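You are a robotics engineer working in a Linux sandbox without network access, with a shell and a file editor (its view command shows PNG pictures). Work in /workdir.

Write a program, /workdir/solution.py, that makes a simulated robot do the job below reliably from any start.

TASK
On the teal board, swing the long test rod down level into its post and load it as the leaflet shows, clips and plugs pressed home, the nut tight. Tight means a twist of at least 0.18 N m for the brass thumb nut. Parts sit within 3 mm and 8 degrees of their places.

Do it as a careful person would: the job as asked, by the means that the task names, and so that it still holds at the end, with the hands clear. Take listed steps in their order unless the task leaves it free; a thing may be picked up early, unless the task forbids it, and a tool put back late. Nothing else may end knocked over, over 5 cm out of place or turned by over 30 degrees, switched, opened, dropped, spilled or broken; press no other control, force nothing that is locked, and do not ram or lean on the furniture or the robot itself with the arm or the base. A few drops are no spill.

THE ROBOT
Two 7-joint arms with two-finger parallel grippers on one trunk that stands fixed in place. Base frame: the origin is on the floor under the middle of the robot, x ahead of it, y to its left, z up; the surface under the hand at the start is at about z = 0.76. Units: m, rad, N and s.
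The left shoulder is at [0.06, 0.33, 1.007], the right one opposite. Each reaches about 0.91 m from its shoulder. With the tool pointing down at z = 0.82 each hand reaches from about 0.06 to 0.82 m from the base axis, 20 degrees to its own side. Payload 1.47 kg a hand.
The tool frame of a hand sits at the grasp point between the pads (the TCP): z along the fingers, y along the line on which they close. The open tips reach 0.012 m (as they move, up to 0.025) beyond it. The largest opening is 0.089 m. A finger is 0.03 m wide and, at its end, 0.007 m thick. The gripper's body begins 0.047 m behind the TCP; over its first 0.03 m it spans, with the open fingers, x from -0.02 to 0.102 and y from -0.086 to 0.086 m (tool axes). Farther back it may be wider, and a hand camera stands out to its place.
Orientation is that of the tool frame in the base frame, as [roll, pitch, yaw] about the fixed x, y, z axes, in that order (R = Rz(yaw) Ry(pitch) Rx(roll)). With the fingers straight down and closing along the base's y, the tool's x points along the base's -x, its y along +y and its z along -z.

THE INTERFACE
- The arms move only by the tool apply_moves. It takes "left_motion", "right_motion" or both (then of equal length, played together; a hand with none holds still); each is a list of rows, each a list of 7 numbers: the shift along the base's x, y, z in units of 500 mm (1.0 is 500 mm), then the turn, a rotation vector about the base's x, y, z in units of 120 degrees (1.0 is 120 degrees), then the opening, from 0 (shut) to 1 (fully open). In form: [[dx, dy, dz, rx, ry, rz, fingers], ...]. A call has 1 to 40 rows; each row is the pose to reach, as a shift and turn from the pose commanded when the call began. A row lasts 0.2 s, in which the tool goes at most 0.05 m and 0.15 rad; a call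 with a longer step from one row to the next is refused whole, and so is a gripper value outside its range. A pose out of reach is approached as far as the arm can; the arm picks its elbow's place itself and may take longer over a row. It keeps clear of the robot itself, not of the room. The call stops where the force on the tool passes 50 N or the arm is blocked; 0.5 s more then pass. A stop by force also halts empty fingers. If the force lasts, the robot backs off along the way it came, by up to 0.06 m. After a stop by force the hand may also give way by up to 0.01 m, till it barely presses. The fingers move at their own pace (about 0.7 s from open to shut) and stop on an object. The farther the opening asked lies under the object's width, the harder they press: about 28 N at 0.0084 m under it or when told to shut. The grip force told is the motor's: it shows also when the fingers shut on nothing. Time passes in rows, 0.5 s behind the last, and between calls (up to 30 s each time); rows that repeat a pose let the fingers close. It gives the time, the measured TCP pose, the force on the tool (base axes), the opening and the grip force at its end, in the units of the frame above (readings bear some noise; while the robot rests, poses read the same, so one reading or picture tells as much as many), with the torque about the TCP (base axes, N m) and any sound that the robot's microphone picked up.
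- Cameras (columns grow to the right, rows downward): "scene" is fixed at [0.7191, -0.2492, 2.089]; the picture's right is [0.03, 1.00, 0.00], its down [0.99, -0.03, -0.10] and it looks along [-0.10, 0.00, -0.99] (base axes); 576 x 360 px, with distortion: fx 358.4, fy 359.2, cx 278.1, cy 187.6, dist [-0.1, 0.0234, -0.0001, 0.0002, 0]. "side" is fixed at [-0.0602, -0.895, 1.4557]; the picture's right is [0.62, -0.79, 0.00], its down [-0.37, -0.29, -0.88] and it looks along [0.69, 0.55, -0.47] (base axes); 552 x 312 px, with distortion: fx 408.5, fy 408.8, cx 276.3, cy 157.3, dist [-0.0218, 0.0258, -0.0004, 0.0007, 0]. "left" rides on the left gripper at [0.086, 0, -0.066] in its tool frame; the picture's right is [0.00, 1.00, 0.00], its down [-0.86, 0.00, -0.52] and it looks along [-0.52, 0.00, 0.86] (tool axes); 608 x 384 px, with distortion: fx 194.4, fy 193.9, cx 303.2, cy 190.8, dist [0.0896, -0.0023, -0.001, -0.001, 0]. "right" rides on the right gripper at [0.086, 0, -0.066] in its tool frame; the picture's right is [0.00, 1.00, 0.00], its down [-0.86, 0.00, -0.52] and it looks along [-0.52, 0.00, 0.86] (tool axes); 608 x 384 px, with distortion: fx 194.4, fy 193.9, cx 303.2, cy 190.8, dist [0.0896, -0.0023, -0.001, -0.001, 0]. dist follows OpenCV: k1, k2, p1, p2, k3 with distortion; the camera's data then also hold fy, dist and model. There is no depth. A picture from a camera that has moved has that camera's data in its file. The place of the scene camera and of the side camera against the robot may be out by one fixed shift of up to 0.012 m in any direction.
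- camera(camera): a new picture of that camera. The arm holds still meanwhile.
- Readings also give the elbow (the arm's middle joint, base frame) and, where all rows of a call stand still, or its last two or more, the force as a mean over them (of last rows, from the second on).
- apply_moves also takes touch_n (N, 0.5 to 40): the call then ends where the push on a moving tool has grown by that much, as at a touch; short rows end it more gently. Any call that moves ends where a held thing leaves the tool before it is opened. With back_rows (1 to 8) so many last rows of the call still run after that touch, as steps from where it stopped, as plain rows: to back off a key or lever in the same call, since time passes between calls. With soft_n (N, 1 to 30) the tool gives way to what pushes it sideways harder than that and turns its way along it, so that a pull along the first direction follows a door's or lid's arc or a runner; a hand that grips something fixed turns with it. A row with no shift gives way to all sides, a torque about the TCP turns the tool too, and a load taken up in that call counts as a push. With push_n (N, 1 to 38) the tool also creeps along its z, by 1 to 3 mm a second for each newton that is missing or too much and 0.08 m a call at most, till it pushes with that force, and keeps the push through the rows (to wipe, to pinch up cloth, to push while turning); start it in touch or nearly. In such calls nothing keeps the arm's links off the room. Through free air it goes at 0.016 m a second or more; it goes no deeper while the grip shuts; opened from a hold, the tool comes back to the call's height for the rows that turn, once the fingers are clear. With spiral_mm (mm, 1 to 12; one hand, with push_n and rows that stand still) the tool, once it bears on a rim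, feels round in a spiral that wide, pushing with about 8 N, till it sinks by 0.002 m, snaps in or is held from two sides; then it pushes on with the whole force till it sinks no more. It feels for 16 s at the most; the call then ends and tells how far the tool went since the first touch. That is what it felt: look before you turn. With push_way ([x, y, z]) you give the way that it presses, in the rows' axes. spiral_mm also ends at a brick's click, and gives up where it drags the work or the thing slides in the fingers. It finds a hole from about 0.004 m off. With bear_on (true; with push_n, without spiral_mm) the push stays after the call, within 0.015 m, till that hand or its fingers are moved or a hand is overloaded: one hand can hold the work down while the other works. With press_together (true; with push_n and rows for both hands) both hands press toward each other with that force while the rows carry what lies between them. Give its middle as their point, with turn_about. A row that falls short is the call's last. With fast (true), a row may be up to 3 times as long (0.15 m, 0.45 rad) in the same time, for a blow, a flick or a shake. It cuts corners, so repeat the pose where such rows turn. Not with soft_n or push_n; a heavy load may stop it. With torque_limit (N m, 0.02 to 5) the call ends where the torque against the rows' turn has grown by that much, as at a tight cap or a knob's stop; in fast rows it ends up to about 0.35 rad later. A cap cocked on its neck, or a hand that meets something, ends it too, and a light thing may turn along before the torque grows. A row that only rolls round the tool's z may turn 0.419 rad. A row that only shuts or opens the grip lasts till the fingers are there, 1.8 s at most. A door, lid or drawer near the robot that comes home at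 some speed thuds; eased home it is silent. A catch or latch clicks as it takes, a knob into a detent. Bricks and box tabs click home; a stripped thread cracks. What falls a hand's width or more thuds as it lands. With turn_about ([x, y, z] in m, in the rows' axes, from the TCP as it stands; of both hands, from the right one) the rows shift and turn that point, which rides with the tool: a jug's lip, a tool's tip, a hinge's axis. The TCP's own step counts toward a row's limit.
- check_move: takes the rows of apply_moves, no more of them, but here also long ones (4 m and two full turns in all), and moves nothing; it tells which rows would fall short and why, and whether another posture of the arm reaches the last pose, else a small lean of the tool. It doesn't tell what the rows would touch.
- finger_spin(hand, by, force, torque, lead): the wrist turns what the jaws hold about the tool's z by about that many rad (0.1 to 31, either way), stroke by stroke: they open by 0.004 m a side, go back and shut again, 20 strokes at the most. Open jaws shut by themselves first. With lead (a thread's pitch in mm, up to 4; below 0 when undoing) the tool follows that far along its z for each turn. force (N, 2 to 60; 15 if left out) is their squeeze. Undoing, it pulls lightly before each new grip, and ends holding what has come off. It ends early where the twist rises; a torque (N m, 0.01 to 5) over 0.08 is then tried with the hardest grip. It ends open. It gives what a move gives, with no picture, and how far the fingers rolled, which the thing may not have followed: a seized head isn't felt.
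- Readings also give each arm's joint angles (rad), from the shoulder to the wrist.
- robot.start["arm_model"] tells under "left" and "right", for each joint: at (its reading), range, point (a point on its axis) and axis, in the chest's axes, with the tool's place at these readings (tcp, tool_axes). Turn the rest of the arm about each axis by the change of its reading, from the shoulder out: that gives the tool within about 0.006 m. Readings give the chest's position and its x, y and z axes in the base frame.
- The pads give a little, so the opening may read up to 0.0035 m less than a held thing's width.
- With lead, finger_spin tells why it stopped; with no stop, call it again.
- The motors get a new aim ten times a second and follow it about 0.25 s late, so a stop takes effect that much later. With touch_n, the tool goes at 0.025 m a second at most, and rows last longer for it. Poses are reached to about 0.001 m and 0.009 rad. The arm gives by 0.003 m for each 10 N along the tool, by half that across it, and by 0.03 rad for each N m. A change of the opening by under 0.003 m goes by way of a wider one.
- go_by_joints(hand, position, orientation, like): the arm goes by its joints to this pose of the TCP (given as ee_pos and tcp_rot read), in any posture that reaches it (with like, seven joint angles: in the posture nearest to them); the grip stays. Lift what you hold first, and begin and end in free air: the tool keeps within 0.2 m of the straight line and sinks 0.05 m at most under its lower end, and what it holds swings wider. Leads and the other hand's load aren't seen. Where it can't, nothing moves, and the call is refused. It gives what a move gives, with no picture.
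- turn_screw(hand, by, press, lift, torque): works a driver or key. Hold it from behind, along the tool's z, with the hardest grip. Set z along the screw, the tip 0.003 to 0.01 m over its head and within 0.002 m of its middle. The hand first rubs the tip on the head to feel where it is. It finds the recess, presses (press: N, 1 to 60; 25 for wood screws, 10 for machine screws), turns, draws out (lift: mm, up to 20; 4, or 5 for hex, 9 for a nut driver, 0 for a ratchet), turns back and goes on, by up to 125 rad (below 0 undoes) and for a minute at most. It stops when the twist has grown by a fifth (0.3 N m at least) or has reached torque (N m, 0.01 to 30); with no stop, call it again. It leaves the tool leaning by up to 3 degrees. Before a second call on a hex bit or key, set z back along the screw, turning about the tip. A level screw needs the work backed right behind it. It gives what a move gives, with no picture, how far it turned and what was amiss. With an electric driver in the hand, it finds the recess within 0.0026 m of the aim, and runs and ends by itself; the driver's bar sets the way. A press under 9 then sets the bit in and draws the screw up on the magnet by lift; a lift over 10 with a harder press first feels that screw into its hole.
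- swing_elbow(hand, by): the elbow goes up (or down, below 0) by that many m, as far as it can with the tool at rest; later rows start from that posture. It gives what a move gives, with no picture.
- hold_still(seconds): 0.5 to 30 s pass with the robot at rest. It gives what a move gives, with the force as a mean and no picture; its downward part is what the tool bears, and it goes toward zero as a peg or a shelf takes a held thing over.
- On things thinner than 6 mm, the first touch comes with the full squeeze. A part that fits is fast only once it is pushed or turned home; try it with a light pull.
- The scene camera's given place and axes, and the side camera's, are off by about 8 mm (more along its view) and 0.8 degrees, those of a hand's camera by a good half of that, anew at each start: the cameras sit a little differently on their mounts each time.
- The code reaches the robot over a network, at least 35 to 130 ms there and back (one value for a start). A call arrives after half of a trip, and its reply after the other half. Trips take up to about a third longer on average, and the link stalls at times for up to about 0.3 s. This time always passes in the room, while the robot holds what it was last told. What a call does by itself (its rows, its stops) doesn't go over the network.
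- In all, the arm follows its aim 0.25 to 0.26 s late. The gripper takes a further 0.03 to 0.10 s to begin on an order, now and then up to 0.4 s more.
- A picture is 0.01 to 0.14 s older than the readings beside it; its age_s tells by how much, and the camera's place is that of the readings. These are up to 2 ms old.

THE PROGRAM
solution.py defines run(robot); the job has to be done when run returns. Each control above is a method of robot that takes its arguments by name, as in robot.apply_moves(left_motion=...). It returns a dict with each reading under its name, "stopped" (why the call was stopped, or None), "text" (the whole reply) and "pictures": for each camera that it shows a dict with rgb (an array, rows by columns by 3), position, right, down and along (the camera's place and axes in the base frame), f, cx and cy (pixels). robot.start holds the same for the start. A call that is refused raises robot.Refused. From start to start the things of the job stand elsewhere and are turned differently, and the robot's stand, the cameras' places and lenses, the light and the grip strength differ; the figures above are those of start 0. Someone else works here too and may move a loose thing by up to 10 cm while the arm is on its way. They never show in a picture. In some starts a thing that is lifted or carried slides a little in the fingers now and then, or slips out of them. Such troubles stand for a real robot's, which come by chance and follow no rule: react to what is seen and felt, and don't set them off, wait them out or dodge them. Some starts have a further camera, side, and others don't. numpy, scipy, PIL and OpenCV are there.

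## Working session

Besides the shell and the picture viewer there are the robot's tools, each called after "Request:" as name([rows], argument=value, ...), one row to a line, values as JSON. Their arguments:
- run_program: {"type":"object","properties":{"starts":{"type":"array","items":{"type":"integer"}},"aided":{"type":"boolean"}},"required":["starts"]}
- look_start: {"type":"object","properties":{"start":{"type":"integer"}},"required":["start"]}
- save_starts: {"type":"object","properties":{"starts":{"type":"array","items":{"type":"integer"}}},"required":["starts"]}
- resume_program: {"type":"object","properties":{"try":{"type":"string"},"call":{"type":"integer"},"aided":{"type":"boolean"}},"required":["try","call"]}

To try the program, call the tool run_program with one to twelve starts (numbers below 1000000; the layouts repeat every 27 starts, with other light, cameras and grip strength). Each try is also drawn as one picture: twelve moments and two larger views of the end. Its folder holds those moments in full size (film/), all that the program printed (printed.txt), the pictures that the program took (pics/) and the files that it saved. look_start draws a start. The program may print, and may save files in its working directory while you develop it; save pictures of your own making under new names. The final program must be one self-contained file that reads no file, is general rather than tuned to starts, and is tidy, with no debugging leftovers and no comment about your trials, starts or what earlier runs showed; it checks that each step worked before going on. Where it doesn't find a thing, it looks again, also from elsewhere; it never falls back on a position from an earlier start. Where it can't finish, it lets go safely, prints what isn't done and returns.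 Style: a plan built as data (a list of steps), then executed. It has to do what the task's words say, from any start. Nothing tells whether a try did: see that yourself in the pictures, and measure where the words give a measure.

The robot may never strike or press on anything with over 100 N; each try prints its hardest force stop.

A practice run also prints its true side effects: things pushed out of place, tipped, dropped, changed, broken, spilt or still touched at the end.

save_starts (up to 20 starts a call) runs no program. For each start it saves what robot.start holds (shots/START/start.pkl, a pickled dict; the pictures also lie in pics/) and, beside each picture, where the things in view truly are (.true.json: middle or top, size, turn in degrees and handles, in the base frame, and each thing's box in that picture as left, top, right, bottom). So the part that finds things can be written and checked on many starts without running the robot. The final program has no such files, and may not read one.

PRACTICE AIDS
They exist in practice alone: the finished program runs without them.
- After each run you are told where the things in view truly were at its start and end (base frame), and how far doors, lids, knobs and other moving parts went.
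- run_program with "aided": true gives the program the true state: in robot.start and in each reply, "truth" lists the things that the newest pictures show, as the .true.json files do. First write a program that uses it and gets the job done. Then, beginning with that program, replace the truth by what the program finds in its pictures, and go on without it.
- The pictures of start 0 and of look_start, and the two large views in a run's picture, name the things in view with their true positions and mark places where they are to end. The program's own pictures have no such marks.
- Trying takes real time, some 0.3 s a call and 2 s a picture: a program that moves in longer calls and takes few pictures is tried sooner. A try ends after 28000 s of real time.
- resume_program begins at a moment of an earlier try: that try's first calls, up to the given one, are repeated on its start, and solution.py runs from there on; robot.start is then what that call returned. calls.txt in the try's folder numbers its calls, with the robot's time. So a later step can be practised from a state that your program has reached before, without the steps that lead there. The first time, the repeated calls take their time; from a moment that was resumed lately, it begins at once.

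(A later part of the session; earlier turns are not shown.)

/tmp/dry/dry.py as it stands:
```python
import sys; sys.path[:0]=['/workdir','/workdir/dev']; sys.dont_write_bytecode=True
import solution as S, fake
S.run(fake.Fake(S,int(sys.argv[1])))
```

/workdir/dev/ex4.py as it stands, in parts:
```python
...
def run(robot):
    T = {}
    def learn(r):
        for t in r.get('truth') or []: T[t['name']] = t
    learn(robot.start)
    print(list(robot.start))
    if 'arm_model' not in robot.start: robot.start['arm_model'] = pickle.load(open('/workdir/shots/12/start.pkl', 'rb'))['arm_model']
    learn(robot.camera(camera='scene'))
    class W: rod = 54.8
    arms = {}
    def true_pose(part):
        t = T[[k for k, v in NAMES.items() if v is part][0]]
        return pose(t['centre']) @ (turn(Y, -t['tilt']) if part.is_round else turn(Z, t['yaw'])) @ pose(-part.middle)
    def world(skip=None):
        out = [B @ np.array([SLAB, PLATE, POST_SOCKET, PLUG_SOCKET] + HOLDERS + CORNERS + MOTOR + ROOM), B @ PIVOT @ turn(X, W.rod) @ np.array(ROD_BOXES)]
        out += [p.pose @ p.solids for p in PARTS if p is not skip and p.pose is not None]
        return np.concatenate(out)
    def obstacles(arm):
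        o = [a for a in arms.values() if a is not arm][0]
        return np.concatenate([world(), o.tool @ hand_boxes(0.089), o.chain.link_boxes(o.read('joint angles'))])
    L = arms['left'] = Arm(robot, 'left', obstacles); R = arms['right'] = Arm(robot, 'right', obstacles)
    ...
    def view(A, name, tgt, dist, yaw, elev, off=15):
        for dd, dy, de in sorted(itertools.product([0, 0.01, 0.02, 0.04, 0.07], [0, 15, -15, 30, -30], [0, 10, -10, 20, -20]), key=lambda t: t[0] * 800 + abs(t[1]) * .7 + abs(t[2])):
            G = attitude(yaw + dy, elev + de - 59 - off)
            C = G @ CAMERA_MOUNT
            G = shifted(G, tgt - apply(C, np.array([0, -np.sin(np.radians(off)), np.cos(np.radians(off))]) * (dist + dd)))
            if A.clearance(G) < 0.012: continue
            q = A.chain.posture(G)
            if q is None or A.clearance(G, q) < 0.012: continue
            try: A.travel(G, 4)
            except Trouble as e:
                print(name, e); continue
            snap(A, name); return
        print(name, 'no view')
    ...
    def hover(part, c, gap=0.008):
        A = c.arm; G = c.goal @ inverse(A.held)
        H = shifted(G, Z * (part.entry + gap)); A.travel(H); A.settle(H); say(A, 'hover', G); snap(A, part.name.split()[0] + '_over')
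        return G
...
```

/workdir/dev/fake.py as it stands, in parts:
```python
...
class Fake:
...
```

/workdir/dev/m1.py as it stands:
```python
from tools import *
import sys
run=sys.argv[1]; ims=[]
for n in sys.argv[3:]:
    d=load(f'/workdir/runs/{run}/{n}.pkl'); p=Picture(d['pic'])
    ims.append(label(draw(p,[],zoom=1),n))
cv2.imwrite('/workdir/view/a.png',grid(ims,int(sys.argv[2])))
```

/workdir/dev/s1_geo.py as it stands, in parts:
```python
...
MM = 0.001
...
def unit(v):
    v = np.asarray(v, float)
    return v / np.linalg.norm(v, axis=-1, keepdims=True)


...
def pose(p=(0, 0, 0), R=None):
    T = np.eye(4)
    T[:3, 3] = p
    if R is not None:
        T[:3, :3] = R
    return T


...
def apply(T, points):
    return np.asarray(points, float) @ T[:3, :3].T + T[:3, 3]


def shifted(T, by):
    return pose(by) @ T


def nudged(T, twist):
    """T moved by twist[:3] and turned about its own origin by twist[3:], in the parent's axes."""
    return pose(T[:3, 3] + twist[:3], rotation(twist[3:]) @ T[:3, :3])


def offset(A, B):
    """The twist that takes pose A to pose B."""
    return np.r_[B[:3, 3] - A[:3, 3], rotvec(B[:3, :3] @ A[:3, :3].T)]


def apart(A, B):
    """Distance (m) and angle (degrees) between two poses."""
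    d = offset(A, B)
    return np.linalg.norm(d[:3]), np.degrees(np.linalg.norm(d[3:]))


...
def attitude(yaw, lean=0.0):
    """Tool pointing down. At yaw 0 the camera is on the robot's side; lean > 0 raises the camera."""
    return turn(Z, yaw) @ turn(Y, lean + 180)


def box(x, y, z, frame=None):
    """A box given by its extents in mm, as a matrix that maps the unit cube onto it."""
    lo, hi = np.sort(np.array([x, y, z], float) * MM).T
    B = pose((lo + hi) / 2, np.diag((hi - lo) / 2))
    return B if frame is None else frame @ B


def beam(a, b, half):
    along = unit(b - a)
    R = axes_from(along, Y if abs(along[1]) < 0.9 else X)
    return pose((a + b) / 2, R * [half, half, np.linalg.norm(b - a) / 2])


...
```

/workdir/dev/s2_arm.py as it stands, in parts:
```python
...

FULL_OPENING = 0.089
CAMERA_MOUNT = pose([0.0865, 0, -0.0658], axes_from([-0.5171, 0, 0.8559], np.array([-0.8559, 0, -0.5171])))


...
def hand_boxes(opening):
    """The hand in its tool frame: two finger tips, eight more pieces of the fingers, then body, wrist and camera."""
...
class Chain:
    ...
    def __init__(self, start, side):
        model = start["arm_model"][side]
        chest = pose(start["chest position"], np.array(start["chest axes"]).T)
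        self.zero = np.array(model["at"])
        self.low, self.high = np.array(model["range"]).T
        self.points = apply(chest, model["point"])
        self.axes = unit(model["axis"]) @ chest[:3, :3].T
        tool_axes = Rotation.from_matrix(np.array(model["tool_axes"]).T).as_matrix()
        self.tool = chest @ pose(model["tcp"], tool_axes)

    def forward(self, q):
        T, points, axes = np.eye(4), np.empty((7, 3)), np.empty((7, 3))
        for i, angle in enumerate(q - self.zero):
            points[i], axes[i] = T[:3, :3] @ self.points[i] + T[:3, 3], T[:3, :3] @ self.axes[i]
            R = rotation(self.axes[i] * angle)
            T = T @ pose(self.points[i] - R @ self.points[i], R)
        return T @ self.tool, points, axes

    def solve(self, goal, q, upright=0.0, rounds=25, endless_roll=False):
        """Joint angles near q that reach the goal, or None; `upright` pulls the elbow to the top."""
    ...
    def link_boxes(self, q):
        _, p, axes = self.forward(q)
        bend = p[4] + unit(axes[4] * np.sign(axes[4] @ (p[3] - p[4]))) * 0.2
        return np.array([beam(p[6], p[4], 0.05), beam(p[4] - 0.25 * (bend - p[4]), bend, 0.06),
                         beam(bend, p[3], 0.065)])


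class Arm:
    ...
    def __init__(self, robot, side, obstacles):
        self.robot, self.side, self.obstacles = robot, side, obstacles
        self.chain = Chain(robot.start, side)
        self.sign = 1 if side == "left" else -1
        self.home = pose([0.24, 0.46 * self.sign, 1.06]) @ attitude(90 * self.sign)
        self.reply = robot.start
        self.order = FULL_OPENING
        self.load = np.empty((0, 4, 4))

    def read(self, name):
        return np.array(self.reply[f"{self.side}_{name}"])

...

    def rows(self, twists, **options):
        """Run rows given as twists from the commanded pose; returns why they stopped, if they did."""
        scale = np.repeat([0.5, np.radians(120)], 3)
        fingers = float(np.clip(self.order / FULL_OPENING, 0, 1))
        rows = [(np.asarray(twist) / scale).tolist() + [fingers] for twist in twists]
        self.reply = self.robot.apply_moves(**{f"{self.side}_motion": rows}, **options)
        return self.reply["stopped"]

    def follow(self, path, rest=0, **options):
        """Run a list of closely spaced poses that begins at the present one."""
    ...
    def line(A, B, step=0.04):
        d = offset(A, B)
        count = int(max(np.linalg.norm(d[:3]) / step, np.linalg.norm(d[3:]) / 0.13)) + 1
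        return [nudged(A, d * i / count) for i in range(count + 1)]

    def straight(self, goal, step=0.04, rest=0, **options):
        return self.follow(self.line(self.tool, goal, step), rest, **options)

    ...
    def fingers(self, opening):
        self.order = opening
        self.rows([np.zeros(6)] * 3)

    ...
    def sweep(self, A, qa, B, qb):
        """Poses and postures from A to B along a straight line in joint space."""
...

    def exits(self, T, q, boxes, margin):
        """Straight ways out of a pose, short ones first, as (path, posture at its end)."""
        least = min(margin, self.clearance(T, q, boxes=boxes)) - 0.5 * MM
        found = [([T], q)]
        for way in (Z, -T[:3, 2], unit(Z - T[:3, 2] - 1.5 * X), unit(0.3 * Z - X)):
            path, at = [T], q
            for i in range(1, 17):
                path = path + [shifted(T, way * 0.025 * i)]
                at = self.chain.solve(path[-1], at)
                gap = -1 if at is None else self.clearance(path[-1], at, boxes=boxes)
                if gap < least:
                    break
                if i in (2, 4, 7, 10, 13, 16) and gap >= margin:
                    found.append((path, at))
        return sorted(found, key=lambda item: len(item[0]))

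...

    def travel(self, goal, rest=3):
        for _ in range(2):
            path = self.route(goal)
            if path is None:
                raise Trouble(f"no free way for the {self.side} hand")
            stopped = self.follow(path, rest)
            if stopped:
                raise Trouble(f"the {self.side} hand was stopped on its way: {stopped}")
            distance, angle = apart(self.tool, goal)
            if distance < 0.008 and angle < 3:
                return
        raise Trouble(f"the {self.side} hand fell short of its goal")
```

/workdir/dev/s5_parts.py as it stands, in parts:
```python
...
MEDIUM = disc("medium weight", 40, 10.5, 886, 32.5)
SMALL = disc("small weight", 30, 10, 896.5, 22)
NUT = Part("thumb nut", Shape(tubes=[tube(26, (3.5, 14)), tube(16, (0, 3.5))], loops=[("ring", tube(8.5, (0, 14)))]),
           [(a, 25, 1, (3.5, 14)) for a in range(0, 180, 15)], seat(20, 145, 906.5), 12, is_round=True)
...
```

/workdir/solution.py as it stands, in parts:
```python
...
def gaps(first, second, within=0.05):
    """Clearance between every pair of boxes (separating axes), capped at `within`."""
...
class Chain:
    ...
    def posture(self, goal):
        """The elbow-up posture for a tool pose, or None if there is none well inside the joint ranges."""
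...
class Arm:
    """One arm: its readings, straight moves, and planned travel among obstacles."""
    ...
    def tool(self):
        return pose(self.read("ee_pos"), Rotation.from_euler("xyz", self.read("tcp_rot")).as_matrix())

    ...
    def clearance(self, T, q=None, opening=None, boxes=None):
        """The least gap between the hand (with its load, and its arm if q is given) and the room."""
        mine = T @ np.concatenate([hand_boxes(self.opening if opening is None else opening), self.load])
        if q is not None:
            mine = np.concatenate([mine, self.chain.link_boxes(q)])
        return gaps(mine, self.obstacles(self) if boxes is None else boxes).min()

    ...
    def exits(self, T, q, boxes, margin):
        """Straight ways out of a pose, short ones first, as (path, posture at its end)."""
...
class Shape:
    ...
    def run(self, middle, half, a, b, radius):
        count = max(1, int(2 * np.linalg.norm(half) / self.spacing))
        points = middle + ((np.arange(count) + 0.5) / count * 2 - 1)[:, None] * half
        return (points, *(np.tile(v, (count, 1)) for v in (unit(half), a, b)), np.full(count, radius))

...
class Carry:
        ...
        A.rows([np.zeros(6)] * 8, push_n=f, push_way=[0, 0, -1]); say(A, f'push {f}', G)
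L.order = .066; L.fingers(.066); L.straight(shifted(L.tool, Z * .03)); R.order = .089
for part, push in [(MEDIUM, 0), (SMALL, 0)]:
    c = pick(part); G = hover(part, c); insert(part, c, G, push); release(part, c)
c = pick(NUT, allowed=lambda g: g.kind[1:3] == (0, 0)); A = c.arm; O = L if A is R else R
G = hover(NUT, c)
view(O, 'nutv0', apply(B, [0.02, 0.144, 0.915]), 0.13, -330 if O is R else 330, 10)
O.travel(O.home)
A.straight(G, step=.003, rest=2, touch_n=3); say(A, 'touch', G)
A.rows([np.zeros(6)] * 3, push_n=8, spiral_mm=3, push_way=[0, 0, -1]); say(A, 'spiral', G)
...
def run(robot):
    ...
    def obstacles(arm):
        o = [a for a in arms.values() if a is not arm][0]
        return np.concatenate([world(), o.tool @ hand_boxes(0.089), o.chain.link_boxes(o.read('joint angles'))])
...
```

Request:
resume_program(try="006_start12", call=156, aided=true)

```text
start 12: the program crashed; ended at 347 s after 23 calls; force stops 0; side effects: none; picture: runs/007_start12/film.png
truly, at the start (base frame, m): large test weight middle [0.493, 0.345, 0.766], turned 166.0 degrees; medium test weight middle [0.621, 0.252, 0.777], turned -133.0 degrees; small test weight middle [0.35, -0.245, 0.774], turned 103.0 degrees; forked rest post middle [0.525, -0.29, 0.814], turned -90.0 degrees; weight saddle middle [0.373, 0.246, 0.807], turned -2.0 degrees; brass thumb nut middle [0.395, -0.007, 0.779], turned 86.0 degrees; clip-on bubble level middle [0.411, 0.094, 0.786], turned -94.0 degrees; power link plug middle [0.504, -0.39, 0.778], turned 154.0 degrees; long test rod middle [0.515, -0.08, 0.977], turned to 54.8 degrees (shut 0.0, open 55.0); torque stand middle [0.53, -0.03, 0.882], turned -90.0 degrees; torque test kit board middle [0.495, -0.03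, 0.775], turned -90.0 degrees; red motor switch middle [0.688, -0.26, 0.878], turned to 12.0 degrees (shut -12.0, open 12.0); black switch box middle [0.688, -0.26, 0.865], turned -90.0 degrees; red battery lead middle [0.743, -0.1, 0.88]
truly, at the end (base frame, m): large test weight middle [0.516, 0.115, 0.879], turned -134.0 degrees; medium test weight middle [0.515, 0.115, 0.891], turned -13.0 degrees; small test weight middle [0.35, -0.245, 0.774], turned 103.0 degrees; forked rest post middle [0.515, 0.045, 0.82], turned 90.0 degrees; weight saddle middle [0.515, 0.115, 0.884], turned -90.0 degrees; brass thumb nut middle [0.395, -0.007, 0.779], turned 86.0 degrees; clip-on bubble level middle [0.515, -0.025, 0.868], turned 90.0 degrees; power link plug middle [0.504, -0.39, 0.778], turned 154.0 degrees; torque stand middle [0.53, -0.03, 0.882], turned -90.0 degrees; torque test kit board middle [0.495, -0.03, 0.775], turned -90.0 degrees; long test rod middle [0.515, -0.018, 0.857], turned to -0.1 degrees (shut 0.0, open 55.0); black switch box middle [0.688, -0.26, 0.865], turned -90.0 degrees; red motor switch middle [0.688, -0.26, 0.878], turned to 12.0 degrees (shut -12.0, open 12.0); red supply lead middle [0.7, -0.4, 0.861]
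truly, parts that move: long test rod turns from 0 (shut) to 55 (open) degrees: 54.8 at the start, -0.1 to 54.8 on the way, -0.1 at the end; red motor switch turns from -12 (shut) to 12 (open) degrees: 12 at the start, 12 to 12 on the way, 12 at the end; yellow pointer turns from 0 (shut) to 140 (open) degrees: 97 at the start, 97 to 97 on the way, 97 at the end
time', 'left_ee_pos', 'left_tcp_rot', 'left_wrist_force', 'left_ft_torque', 'left_opening', 'left_finger_force', 'left_joint angles', 'left_elbow', 'right_ee_pos', 'right_tcp_rot', 'right_wrist_force', 'right_ft_torque', 'right_opening', 'right_finger_force', 'right_joint angles', 'right_elbow', "left joints allow a turn about the tool's z of", 'chest position', 'chest axes', 'stopped in row 2 (left hand)', 'truth', 'pictures', 'arm_model']
medium weight left 1.67 (0, 0, 0, 3.5) plan s 2.0
[323.9] at part: stop=None F=[ 0.2 -0.4 -0.2] T=[-0.01  0.   -0.01] open=52.5 grip=0.1 [-0.69 -0.5   0.08 -0.85  0.66  2.99]
[325.6] closed: stop=None F=[0.6 0.2 0.9] T=[ 0.03  0.   -0.01] open=39.9 grip=27.8 [-0.59 -0.2   0.18  0.12 -3.39  1.99]
[327.8] lifted: stop=None F=[-0.5 -0.8 -1.2] T=[-0.01 -0.04 -0.01] open=39.9 grip=27.6 [-0.79 -0.6  24.78 -0.37 -2.53  3.99]
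[333.1] hover: stop=None F=[-0.2  0.1 -1. ] T=[-0.01  0.03  0.01] open=39.9 grip=27.5 [ 0.23  0.01 40.55  0.5   0.87 -2.4 ]
[335.9] touch: stop=stopped in row 11 (left hand): the force on the tool changed by as much as was asked; the commanded pose now lies on the row's line, as far along as the tool got F=[ 0.2 -0.4 -0.5] T=[ 0.03  0.01 -0.04] open=39.9 grip=28.3 [ 0.13 -0.19 -0.85 -1.5  -2.6  -2.4 ]
      | stopped in row 11 (left hand): the force on the tool changed by as much as was asked; the commanded pose now lies on the row's line, as far along as the tool got
[337.3] opened: stop=None F=[ 0.6 -0.9  1.2] T=[ 0.02 -0.02 -0.01] open=52.4 grip=0.0 
   truth [ 19.99 145.   885.75] {'name': 'medium test weight', 'centre': [0.515, 0.115, 0.891], 'size': [0.039, 0.039, 0.011], 'yaw': -13.0, 'tilt': 0, 'foot_top_z': [0.886, 0.896]}
small weight left 2.36 (0, 0, 0, 2) plan s 2.4
Traceback (most recent call last):
  File "solution.py", line 877, in run
    exec(PLAN, dict(globals(), **locals()))
    ~~~~^^^^^^^^^^^^^^^^^^^^^^^^^^^^^^^^^^^
  File "<string>", line 14, in <module>
  File "solution.py", line 855, in pick
    A.travel(G @ pose([0, 0, -0.05])); snap(A, part.name.split()[0] + '_hover')
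    ~~~~~~~~^^^^^^^^^^^^^^^^^^^^^^^^^
  File "solution.py", line 345, in travel
    raise Trouble(f"the {self.side} hand fell short of its goal")
<run_path>.Trouble: the left hand fell short of its goal
```

View /workdir/runs/007_start12/film.png

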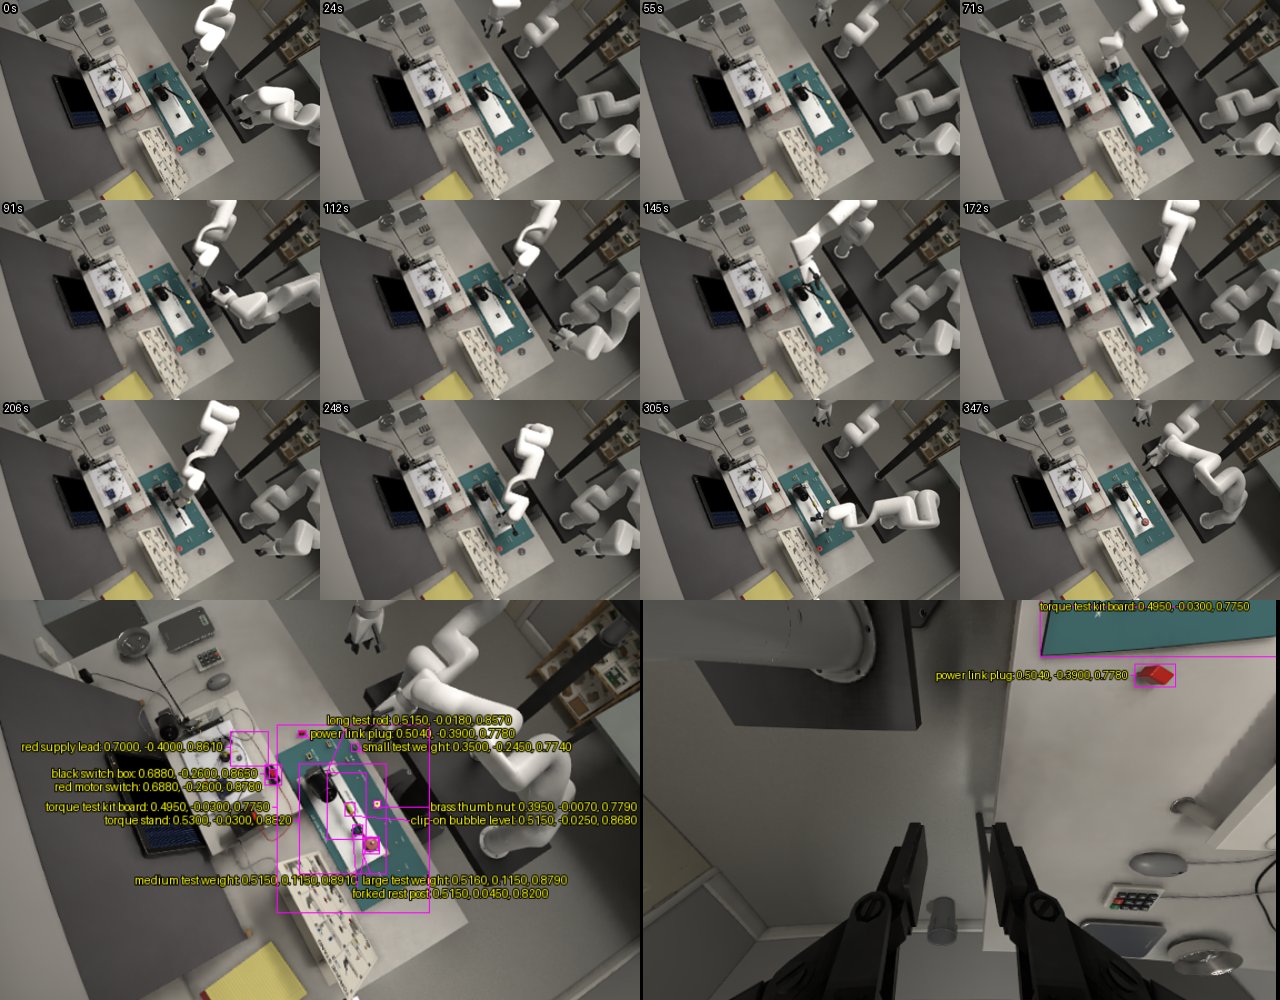

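```bash
cd /workdir && tail -5 runs/007_start12/calls.txt; ls runs/007_start12 runs/007_start12/pics | head -40
```

```text
175 337.3 s apply_moves
176 338.7 s apply_moves
177 338.8 s camera
178 345.4 s apply_moves
179 346.5 s apply_moves
runs/007_start12:
calls.txt
film
film.png
medium_at.pkl
medium_done.pkl
medium_held.pkl
medium_hover.pkl
medium_over.pkl
pics
printed.txt
solution.py

runs/007_start12/pics:
190_scene.json
190_scene.png
194_left.json
194_left.png
202_left.json
202_left.png
205_left.json
205_left.png
207_left.json
207_left.png
212_left.json
212_left.png
```

```bash
cd /workdir && python3 - <<'EOF'
s=open('dev/s2_arm.py').read()
s=s.replace('''        self.tool = chest @ pose(model["tcp"], tool_axes)
''','''        self.tool = chest @ pose(model["tcp"], tool_axes)
        self.column = box((-80, 80), (-80, 80), (-400, 75), pose(self.points[0]))
''')
s=s.replace('''    def rows(self, twists''','''    def body(self):
        """Boxes round the whole arm, with room to spare, for the other arm to keep away from."""
        q = self.read("joint angles")
        joints = self.chain.forward(q)[1]
        return np.concatenate([self.tool @ hand_boxes(self.opening), self.chain.link_boxes(q), [beam(joints[0], joints[3], 0.09)]])

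    def rows(self, twists''')
open('dev/s2_arm.py','w').write(s)
s=open('dev/ex4.py').read()
s=s.replace("o.tool @ hand_boxes(0.089), o.chain.link_boxes(o.read('joint angles'))]","o.body()]").replace("        return np.concatenate(out)","        return np.concatenate(out + [[a.chain.column for a in arms.values()]])")
s=s.replace("    print(list(robot.start))\n","")
open('dev/ex4.py','w').write(s)
s=open('dev/plan5.txt').read()
s=s.replace("L.order = .066; L.fingers(.066); L.straight(shifted(L.tool, Z * .03)); R.order = .089","L.order = L.opening").replace("[(MEDIUM, 0), (SMALL, 0)]","[(SMALL, 0)]")
open('dev/plan5.txt','w').write(s)
EOF
cat dev/s1_geo.py dev/s2_arm.py dev/s3_vis.py dev/s4_models.py dev/s5_parts.py dev/s6_grasp.py dev/plan5.txt dev/ex4.py > solution.py; cd /tmp/dry;  python3 dry.py 12 2>&1 | grep -v '^\[' | grep -v truth | cut -c1-100
```

```text
small weight left 2.49 (0, -30, 0, 2) plan s 2.1
thumb nut right 0.67 (0, 0, 0, 7) plan s 1.3
nutv0 no free way for the left hand
Traceback (most recent call last):
  File "/tmp/dry/dry.py", line 3, in <module>
    S.run(fake.Fake(S,int(sys.argv[1])))
    ~~~~~^^^^^^^^^^^^^^^^^^^^^^^^^^^^^^^
  File "/workdir/solution.py", line 883, in run
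    exec(PLAN, dict(globals(), **locals()))
    ~~~~^^^^^^^^^^^^^^^^^^^^^^^^^^^^^^^^^^^
  File "<string>", line 18, in <module>
  File "/workdir/solution.py", line 345, in travel
    raise Trouble(f"no free way for the {self.side} hand")
solution.Trouble: no free way for the left hand
```

```bash
cd /tmp/dry; cat > dbg.py <<'EOF'
import sys; sys.path[:0]=['/workdir','/workdir/dev']; sys.dont_write_bytecode=True
import solution as S, fake, numpy as np
old=S.Arm.route
def route(self,goal,*a):
    r=old(self,goal,*a)
    if r is None:
        b=self.obstacles(self); q=self.read('joint angles'); qg=self.chain.posture(goal)
        print('NO ROUTE',self.tool[:3,3],q,self.chain.posture(self.tool),'clear',self.clearance(self.tool,q),'goal',qg,self.clearance(goal,qg))
        print([len(p) for p,_ in self.exits(self.tool,q,b,.015)],[len(p) for p,_ in self.exits(goal,qg,b,.015)])
        g=S.gaps(np.concatenate([self.tool@S.hand_boxes(self.opening),self.chain.link_boxes(q)]),b); print(np.unravel_index(g.argmin(),g.shape),g.shape)
    return r
S.Arm.route=route
S.run(fake.Fake(S,int(sys.argv[1])))
EOF
python3 dbg.py 12 2>&1 | grep -A2 'NO ROUTE'
```

```text
NO ROUTE [0.24 0.46 1.06] [ 0.05 -1.   -0.37  2.46 -0.32  1.65 -1.76] [-0.62 -0.9  -0.    2.47 -0.    1.57 -2.2 ] clear 0.041999999999999996 goal [ 0.39 -0.34 -0.31  2.86  2.29  0.96  0.37] 0.012782893218813483
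[1, 3, 3, 3, 3, 5, 5, 5, 5, 8, 8, 8, 8, 11, 11, 11, 11, 14, 14, 14, 14, 17, 17] [1]
(np.int64(8), np.int64(69)) (20, 92)
--
NO ROUTE [0.46 0.17 0.98] [ 0.15 -0.48  0.02  2.83  2.14  0.73  0.68] [ 0.52 -0.5  -0.34  2.81  2.15  0.59  0.56] clear 0.01238654751157297 goal [-0.62 -0.9  -0.    2.47 -0.    1.57 -2.2 ] 0.041999999999999996
[1] [1, 3, 3, 3, 3, 5, 5, 5, 5, 8, 8, 8, 8, 11, 11, 11, 11, 14, 14, 14, 14, 17, 17]
(np.int64(0), np.int64(81)) (20, 92)
```

```bash
cd /workdir && python3 - <<'EOF'
s=open('dev/s2_arm.py').read()
a=s.index("    def exits(self"); b=s.index("    def travel(self")
s=s[:a]+'''    def exits(self, T, q, boxes, trail=()):
        """Ways out of a pose into free air, short ones first, as (path, posture at its end)."""
        here = self.clearance(T, q, boxes=boxes)
        ways = [Z, -T[:3, 2], unit(Z - T[:3, 2] - 1.5 * X), unit(0.3 * Z - X)]
        paths = [[shifted(T, way * 0.025 * i) for i in range(1, 17)] for way in ways] + [list(trail)]
        found = [([T], q)] if here >= MARGIN else []
        for path in paths:
            at = q
            for i, step in enumerate(path, 1):
                at = self.chain.solve(step, at)
                gap = -1 if at is None else self.clearance(step, at, boxes=boxes)
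                if gap < min(0.6 * MARGIN, here - 0.5 * MM):
                    break
                if (i % 3 == 2 or i == len(path)) and gap >= MARGIN:
                    found.append(([T] + path[:i], at))
        return sorted(found, key=lambda item: len(item[0]))

    def crossing(self, ways_out, ways_in, boxes, tries):
        """The shortest free path made of a way out, a sweep of the joints, and a way in."""
        pairs = sorted(itertools.product(ways_out, ways_in), key=lambda ab: len(ab[0][0]) + len(ab[1][0]))
        for (out, qa), (back, qb) in pairs[:tries]:
            path, joints = self.sweep(out[-1], qa, back[-1], qb)
            checks = list(zip(path, joints)) + [(nudged(a, offset(a, b) / 2), None) for a, b in zip(path, path[1:])]
            shuffled = np.random.default_rng(0).permutation(len(checks))
            if all(self.clearance(*checks[i], boxes=boxes) >= MARGIN for i in shuffled):
                return out[:-1] + path + back[-2::-1]
        return None

    def route(self, goal):
        """A free path to the goal, direct or by way of a high pose on the arm's own side. None if none is found."""
        q_goal = self.chain.posture(goal)
        if q_goal is None:
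            return None
        boxes, start = self.obstacles(self), self.tool
        trail = self.line(start, self.trail[-1])[1:] + self.trail[-2::-1] if self.trail else []
        ways_out, ways_in = self.exits(start, self.read("joint angles"), boxes, trail), self.exits(goal, q_goal, boxes)
        path = self.crossing(ways_out, ways_in, boxes, 80)
        for place, yaw in itertools.product([(0.28, 0.22, 1.08), (0.36, 0.38, 1.14), (0.40, 0.1, 1.16)], (120, 200, 60, 270)):
            if path or not ways_out or not ways_in:
                break
            hub = pose(np.multiply(place, [1, self.sign, 1])) @ attitude(yaw * self.sign)
            via = [([hub], self.chain.posture(hub))]
            if via[0][1] is not None:
                first = self.crossing(ways_out, via, boxes, 25)
                last = first and self.crossing(via, ways_in, boxes, 25)
                path = last and first + last[1:]
        return path

'''+s[b:]
s=s.replace('''            stopped = self.follow(path, rest)
''','''            stopped = self.follow(path, rest)
            self.trail = path[:1 + int(np.argmin([sum(apart(T, self.tool) * np.array([1, 0.003])) for T in path]))]
''')
s=s.replace("        self.load = np.empty((0, 4, 4))\n","        self.load = np.empty((0, 4, 4))\n        self.trail = []\n")
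s=s.replace("FULL_OPENING = 0.089\n","FULL_OPENING = 0.089\nMARGIN = 0.014\n")
open('dev/s2_arm.py','w').write(s)
s=open('dev/ex4.py').read()
s=s.replace("< 0.012: continue","< 0.015: continue")
open('dev/ex4.py','w').write(s)
s=open('dev/plan5.txt').read()
s=s.replace('''G = hover(NUT, c)
view(O, 'nutv0', apply(B, [0.02, 0.144, 0.915]), 0.13, -330 if O is R else 330, 10)
O.travel(O.home)
''','''A.travel(pose([0.33, -0.10, 0.93]) @ attitude(-180))
view(O, 'nutv0', apply(A.tool @ A.held, [0, 0, 0.005]), 0.12, 270, 0, 25)
O.travel(O.home)
G = hover(NUT, c)
''').replace("g.kind[1:3] == (0, 0))","g.kind[1:3] == (0, 0) and g.kind[3] <= 5)")
open('dev/plan5.txt','w').write(s)
EOF
cat dev/s1_geo.py dev/s2_arm.py dev/s3_vis.py dev/s4_models.py dev/s5_parts.py dev/s6_grasp.py dev/plan5.txt dev/ex4.py > solution.py; cd /tmp/dry;  time python3 dry.py 12 2>&1 | grep -v '^\[' | grep -v truth | cut -c1-100
```

```text
small weight left 2.49 (0, -30, 0, 2) plan s 2.3
thumb nut right 0.7 (0, 0, 0, 5) plan s 1.6
{'name': 'brass thumb nut', 'centre': [0.395, -0.007, 0.779], 'size': [0.025, 0.025, 0.014], 'yaw': 
{'name': 'brass thumb nut', 'centre': [0.395, -0.007, 0.779], 'size': [0.025, 0.025, 0.014], 'yaw': 
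{'name': 'brass thumb nut', 'centre': [0.395, -0.007, 0.779], 'size': [0.025, 0.025, 0.014], 'yaw': 
{'name': 'brass thumb nut', 'centre': [0.395, -0.007, 0.779], 'size': [0.025, 0.025, 0.014], 'yaw': 
{'name': 'brass thumb nut', 'centre': [0.395, -0.007, 0.779], 'size': [0.025, 0.025, 0.014], 'yaw': 
power plug right 2.69 (270, -15, 0, 7) plan s 1.4
real	0m12.627s
user	0m12.511s
sys	0m0.191s
```

Request:
resume_program(try="007_start12", call=177, aided=true)

```text
start 12: the program ran to its end; ended at 657 s after 88 calls; force stops 0; side effects: none; picture: runs/008_start12/film.png
truly, at the start (base frame, m): large test weight middle [0.493, 0.345, 0.766], turned 166.0 degrees; medium test weight middle [0.621, 0.252, 0.777], turned -133.0 degrees; small test weight middle [0.35, -0.245, 0.774], turned 103.0 degrees; forked rest post middle [0.525, -0.29, 0.814], turned -90.0 degrees; weight saddle middle [0.373, 0.246, 0.807], turned -2.0 degrees; brass thumb nut middle [0.395, -0.007, 0.779], turned 86.0 degrees; clip-on bubble level middle [0.411, 0.094, 0.786], turned -94.0 degrees; power link plug middle [0.504, -0.39, 0.778], turned 154.0 degrees; long test rod middle [0.515, -0.08, 0.977], turned to 54.8 degrees (shut 0.0, open 55.0); torque stand middle [0.53, -0.03, 0.882], turned -90.0 degrees; torque test kit board middle [0.495, -0.03, 0.775], turned -90.0 degrees; red motor switch middle [0.688, -0.26, 0.878], turned to 12.0 degrees (shut -12.0, open 12.0); black switch box middle [0.688, -0.26, 0.865], turned -90.0 degrees; red battery lead middle [0.743, -0.1, 0.88]
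truly, at the end (base frame, m): large test weight middle [0.516, 0.115, 0.879], turned -135.0 degrees; medium test weight middle [0.515, 0.115, 0.891], turned -13.0 degrees; small test weight middle [0.516, 0.115, 0.901], turned 47.0 degrees; forked rest post middle [0.515, 0.045, 0.82], turned 90.0 degrees; weight saddle middle [0.515, 0.115, 0.884], turned -90.0 degrees; brass thumb nut middle [0.515, 0.115, 0.913], turned -78.0 degrees; clip-on bubble level middle [0.515, -0.025, 0.868], turned 90.0 degrees; power link plug middle [0.475, -0.195, 0.802], turned -90.0 degrees
truly, parts that move: long test rod turns from 0 (shut) to 55 (open) degrees: 54.8 at the start, -0.1 to 54.8 on the way, -0.1 at the end; red motor switch turns from -12 (shut) to 12 (open) degrees: 12 at the start, 12 to 12 on the way, 12 at the end; yellow pointer turns from 0 (shut) to 140 (open) degrees: 97 at the start, 97 to 97 on the way, 97 at the end
=0.0 [  0.56   0.5    0.6  -15.77 -15.25 429.09]
      | fingers rolled: 0.035 / strokes: 2 / stopped: the twist at the wrist rose to the torque asked for
{'name': 'brass thumb nut', 'centre': [0.515, 0.115, 0.913], 'size': [0.025, 0.025, 0.014], 'yaw': -78.0, 'tilt': 0, 'foot_top_z': [0.906, 0.92]}
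[607.3] spin: stop=the twist at the wrist rose to the torque asked for F=[ 0.   0.4 -0.2] T=[-0.01  0.01  0.  ] open=39.0 grip=0.1 [  0.66   0.7    0.6  -14.37 -12.4  388.08]
      | fingers rolled: 0.017 / strokes: 2 / stopped: the twist at the wrist rose to the torque asked for
{'name': 'brass thumb nut', 'centre': [0.515, 0.115, 0.913], 'size': [0.025, 0.025, 0.014], 'yaw': -78.0, 'tilt': 0, 'foot_top_z': [0.906, 0.92]}
[608.6] opened: stop=None F=[-0.3 -0.2  0.8] T=[ 0.   -0.01  0.01] open=39.0 grip=0.1 
   truth [ 19.96 145.   906.  ] {'name': 'brass thumb nut', 'centre': [0.515, 0.115, 0.913], 'size': [0.025, 0.025, 0.014], 'yaw': -78.0, 'tilt': 0, 'foot_top_z': [0.906, 0.92]}
power plug right 2.63 (90, -15, 0, 7) plan s 1.7
[627.0] at part: stop=None F=[-1.   0.7  0.5] T=[-0.02  0.03  0.  ] open=41.5 grip=0.0 [ 0.17 -0.06 -0.78 -0.01  0.44 -3.12]
[628.7] closed: stop=None F=[-0.1  0.3 -0.1] T=[0.03 0.01 0.  ] open=28.0 grip=28.5 [-0.33  0.04 -0.68 -0.01  0.44  4.88]
[631.0] lifted: stop=None F=[-1.2  0.3 -0.1] T=[-0.01  0.01 -0.03] open=28.0 grip=27.7 [-0.43 -0.36 23.92 -0.01  0.44  4.88]
[642.1] hover: stop=None F=[-0.2 -0.1  0.2] T=[ 0.01 -0.01 -0.03] open=28.0 grip=27.7 [ 0.12  0.41 20.8   1.91  4.01  4.12]
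[643.7] touch: stop=stopped in row 4 (right hand): the force on the tool changed by as much as was asked; the commanded pose now lies on the row's line, as far along as the tool got F=[ 0.8  0.9 -2.3] T=[ 0.04 -0.01 -0.02] open=28.0 grip=27.8 [-0.08  0.31  7.7  -1.14 -3.   -5.89]
      | stopped in row 4 (right hand): the force on the tool changed by as much as was asked; the commanded pose now lies on the row's line, as far along as the tool got
[645.9] push 6: stop=None F=[-4.3 -1.1  6.5] T=[-0.02  0.14  0.01] open=28.0 grip=27.4 [-0.08  0.51  5.9  -3.07 -3.01 -4.23]
[648.1] push 12: stop=None F=[-4.8 -0.9 11.3] T=[-0.01  0.16  0.04] open=28.0 grip=27.8 [ 0.12  0.61  4.6  -1.12 -7.   -3.71]
[649.9] opened: stop=None F=[ 0.5 -0.9  0.9] T=[0.   0.02 0.02] open=41.9 grip=0.0 
   truth [ -20. -165.  784.] {'name': 'power link plug', 'centre': [0.475, -0.195, 0.802], 'size': [0.028, 0.013, 0.036], 'yaw': -90.0, 'tilt': 0, 'foot_top_z': [0.784, 0.82]}
```

```bash
cd /workdir && cut -c1-330 runs/008_start12/printed.txt | sed -e 's/; the commanded pose now lies on the row.s line, as far along as the tool got//; s/the force on the tool changed by as much as was asked/TOUCH/' | cut -c1-240 | head -44; cd dev; python3 m1.py 008_start12 3 small_hover small_at small_over thumb_hover nutv0 thumb_over spin0 spin4 power_hover power_over power_done thumb_done
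```

```text
small weight left 3.42 (0, -15, 0, 0) plan s 2.2
[351.4] at part: stop=None F=[ 0.   0.5 -0.4] T=[ 0.01 -0.01  0.  ] open=43.4 grip=0.1 [-0.06  0.04 -0.04  2.77  0.22  2.11]
[353.0] closed: stop=None F=[0.5 1.3 0.2] T=[0.01 0.03 0.01] open=29.3 grip=27.5 [ 0.04  0.04 -0.04  2.77  0.22  2.11]
[355.1] lifted: stop=None F=[ 0.4 -0.1 -0.4] T=[-0.01  0.01  0.  ] open=29.3 grip=27.3 [ 1.24 -0.26 24.96  2.77  0.22  2.11]
[366.2] hover: stop=None F=[ 0.  -0.7 -0.7] T=[ 0.01 -0.01 -0.02] open=29.3 grip=27.9 [-0.08  0.13 30.08 -0.77 -3.62  6.3 ]
[368.6] touch: stop=stopped in row 8 (left hand): TOUCH F=[-1.   0.  -0.5] T=[ 0.02  0.05 -0.01] open=29.3 grip=27.3 [ 0.62 -0.47 -0.02 -0.74 -0.84 -2.18]
      | stopped in row 8 (left hand): TOUCH
[370.0] opened: stop=None F=[-0.5 -0.4  0.2] T=[ 0.05  0.   -0.01] open=43.4 grip=0.1 
   truth [ 20.96 145.   896.  ] {'name': 'small test weight', 'centre': [0.516, 0.115, 0.901], 'size': [0.029, 0.029, 0.01], 'yaw': 48.0, 'tilt': 0, 'foot_top_z': [0.896, 0.906]}
thumb nut right 0.86 (0, 0, 0, 5) plan s 1.5
[390.8] at part: stop=None F=[-0.1 -0.6 -0.2] T=[-0.01  0.   -0.03] open=38.9 grip=0.0 [ 1.04  0.3  -0.34 -0.59  5.    0.59]
[392.3] closed: stop=None F=[-0.5  0.2 -0.1] T=[-0.01  0.01 -0.02] open=25.5 grip=27.8 [ 0.74  0.1   0.76 -5.59 -2.    0.59]
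[394.5] lifted: stop=None F=[0.5 0.2 0.4] T=[ 0.01  0.02 -0.04] open=25.5 grip=28.6 [ 0.64 -0.3  24.76 -5.59 -2.    0.59]
[426.3] hover: stop=None F=[-1.2  0.6  0.5] T=[-0.03  0.    0.01] open=25.5 grip=27.4 [-0.14 -0.4  19.4  -1.42 -4.24 -3.99]
[428.2] touch: stop=stopped in row 6 (right hand): TOUCH F=[ 1.1 -0.4  0.7] T=[ 0.04  0.03 -0.05] open=25.2 grip=28.0 [ 0.26  0.2   6.9  -1.42 -4.24 -3.99]
      | stopped in row 6 (right hand): TOUCH
[433.1] spiral: stop=stopped in row 3 (right hand): it sank and bears again, or is held from two sides; the commanded pose is now the measured one F=[ 0.4 -0.3  0.4] T=[ 0.   -0.01 -0.03] open=25.2 grip=27.7 [  0.16  -0.     6.7   11.24 -14
      | the right tool went since the first touch: [-0.0002, -0.0002, -0.0001] / stopped in row 3 (right hand): it sank and bears again, or is held from two sides; the commanded pose is now the measured one
[494.3] spin: stop=None F=[0.2 0.2 0.5] T=[-0.04 -0.01  0.  ] open=38.4 grip=0.0 [    0.16     0.1      3.7     29.57     2.31 -2986.98]
      | fingers rolled: 18.675 / strokes: 7
{'name': 'brass thumb nut', 'centre': [0.515, 0.115, 0.917], 'size': [0.025, 0.025, 0.014], 'yaw': -36.0, 'tilt': 0, 'foot_top_z': [0.91, 0.924]}
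[563.2] spin: stop=None F=[0.4 0.  0. ] T=[-0.02 -0.03  0.03] open=38.4 grip=0.1 [    0.36     0.7      0.3     21.48   -19.19 -2830.88]
      | fingers rolled: 18.675 / strokes: 7
{'name': 'brass thumb nut', 'centre': [0.515, 0.115, 0.913], 'size': [0.025, 0.025, 0.014], 'yaw': -27.0, 'tilt': 0, 'foot_top_z': [0.906, 0.92]}
[584.6] spin: stop=the twist at the wrist rose to the torque asked for F=[ 0.  -0.3  0.1] T=[-0.01  0.   -0.01] open=38.4 grip=0.0 [  0.56   0.7    0.7  -18.9  -16.03 499.12]
      | fingers rolled: 0.541 / strokes: 2 / stopped: the twist at the wrist rose to the torque asked for
{'name': 'brass thumb nut', 'centre': [0.515, 0.115, 0.913], 'size': [0.025, 0.025, 0.014], 'yaw': -76.0, 'tilt': 0, 'foot_top_z': [0.906, 0.92]}
[596.0] spin: stop=the twist at the wrist rose to the torque asked for F=[ 0.6 -0.1  0. ] T=[ 0.01 -0.04 -0.01] open=38.4 grip=0.0 [  0.56   0.5    0.6  -15.77 -15.25 429.09]
      | fingers rolled: 0.035 / strokes: 2 / stopped: the twist at the wrist rose to the torque asked for
{'name': 'brass thumb nut', 'centre': [0.515, 0.115, 0.913], 'size': [0.025, 0.025, 0.014], 'yaw': -78.0, 'tilt': 0, 'foot_top_z': [0.906, 0.92]}
[607.3] spin: stop=the twist at the wrist rose to the torque asked for F=[ 0.   0.4 -0.2] T=[-0.01  0.01  0.  ] open=39.0 grip=0.1 [  0.66   0.7    0.6  -14.37 -12.4  388.08]
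      | fingers rolled: 0.017 / strokes: 2 / stopped: the twist at the wrist rose to the torque asked for
{'name': 'brass thumb nut', 'centre': [0.515, 0.115, 0.913], 'size': [0.025, 0.025, 0.014], 'yaw': -78.0, 'tilt': 0, 'foot_top_z': [0.906, 0.92]}
[608.6] opened: stop=None F=[-0.3 -0.2  0.8] T=[ 0.   -0.01  0.01] open=39.0 grip=0.1 
   truth [ 19.96 145.   906.  ] {'name': 'brass thumb nut', 'centre': [0.515, 0.115, 0.913], 'size': [0.025, 0.025, 0.014], 'yaw': -78.0, 'tilt': 0, 'foot_top_z': [0.906, 0.92]}
power plug right 2.63 (90, -15, 0, 7) plan s 1.7
[627.0] at part: stop=None F=[-1.   0.7  0.5] T=[-0.02  0.03  0.  ] open=41.5 grip=0.0 [ 0.17 -0.06 -0.78 -0.01  0.44 -3.12]
[628.7] closed: stop=None F=[-0.1  0.3 -0.1] T=[0.03 0.01 0.  ] open=28.0 grip=28.5 [-0.33  0.04 -0.68 -0.01  0.44  4.88]
[631.0] lifted: stop=None F=[-1.2  0.3 -0.1] T=[-0.01  0.01 -0.03] open=28.0 grip=27.7 [-0.43 -0.36 23.92 -0.01  0.44  4.88]
[642.1] hover: stop=None F=[-0.2 -0.1  0.2] T=[ 0.01 -0.01 -0.03] open=28.0 grip=27.7 [ 0.12  0.41 20.8   1.91  4.01  4.12]
[643.7] touch: stop=stopped in row 4 (right hand): TOUCH F=[ 0.8  0.9 -2.3] T=[ 0.04 -0.01 -0.02] open=28.0 grip=27.8 [-0.08  0.31  7.7  -1.14 -3.   -5.89]
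      | stopped in row 4 (right hand): TOUCH
[645.9] push 6: stop=None F=[-4.3 -1.1  6.5] T=[-0.02  0.14  0.01] open=28.0 grip=27.4 [-0.08  0.51  5.9  -3.07 -3.01 -4.23]
[648.1] push 12: stop=None F=[-4.8 -0.9 11.3] T=[-0.01  0.16  0.04] open=28.0 grip=27.8 [ 0.12  0.61  4.6  -1.12 -7.   -3.71]
```

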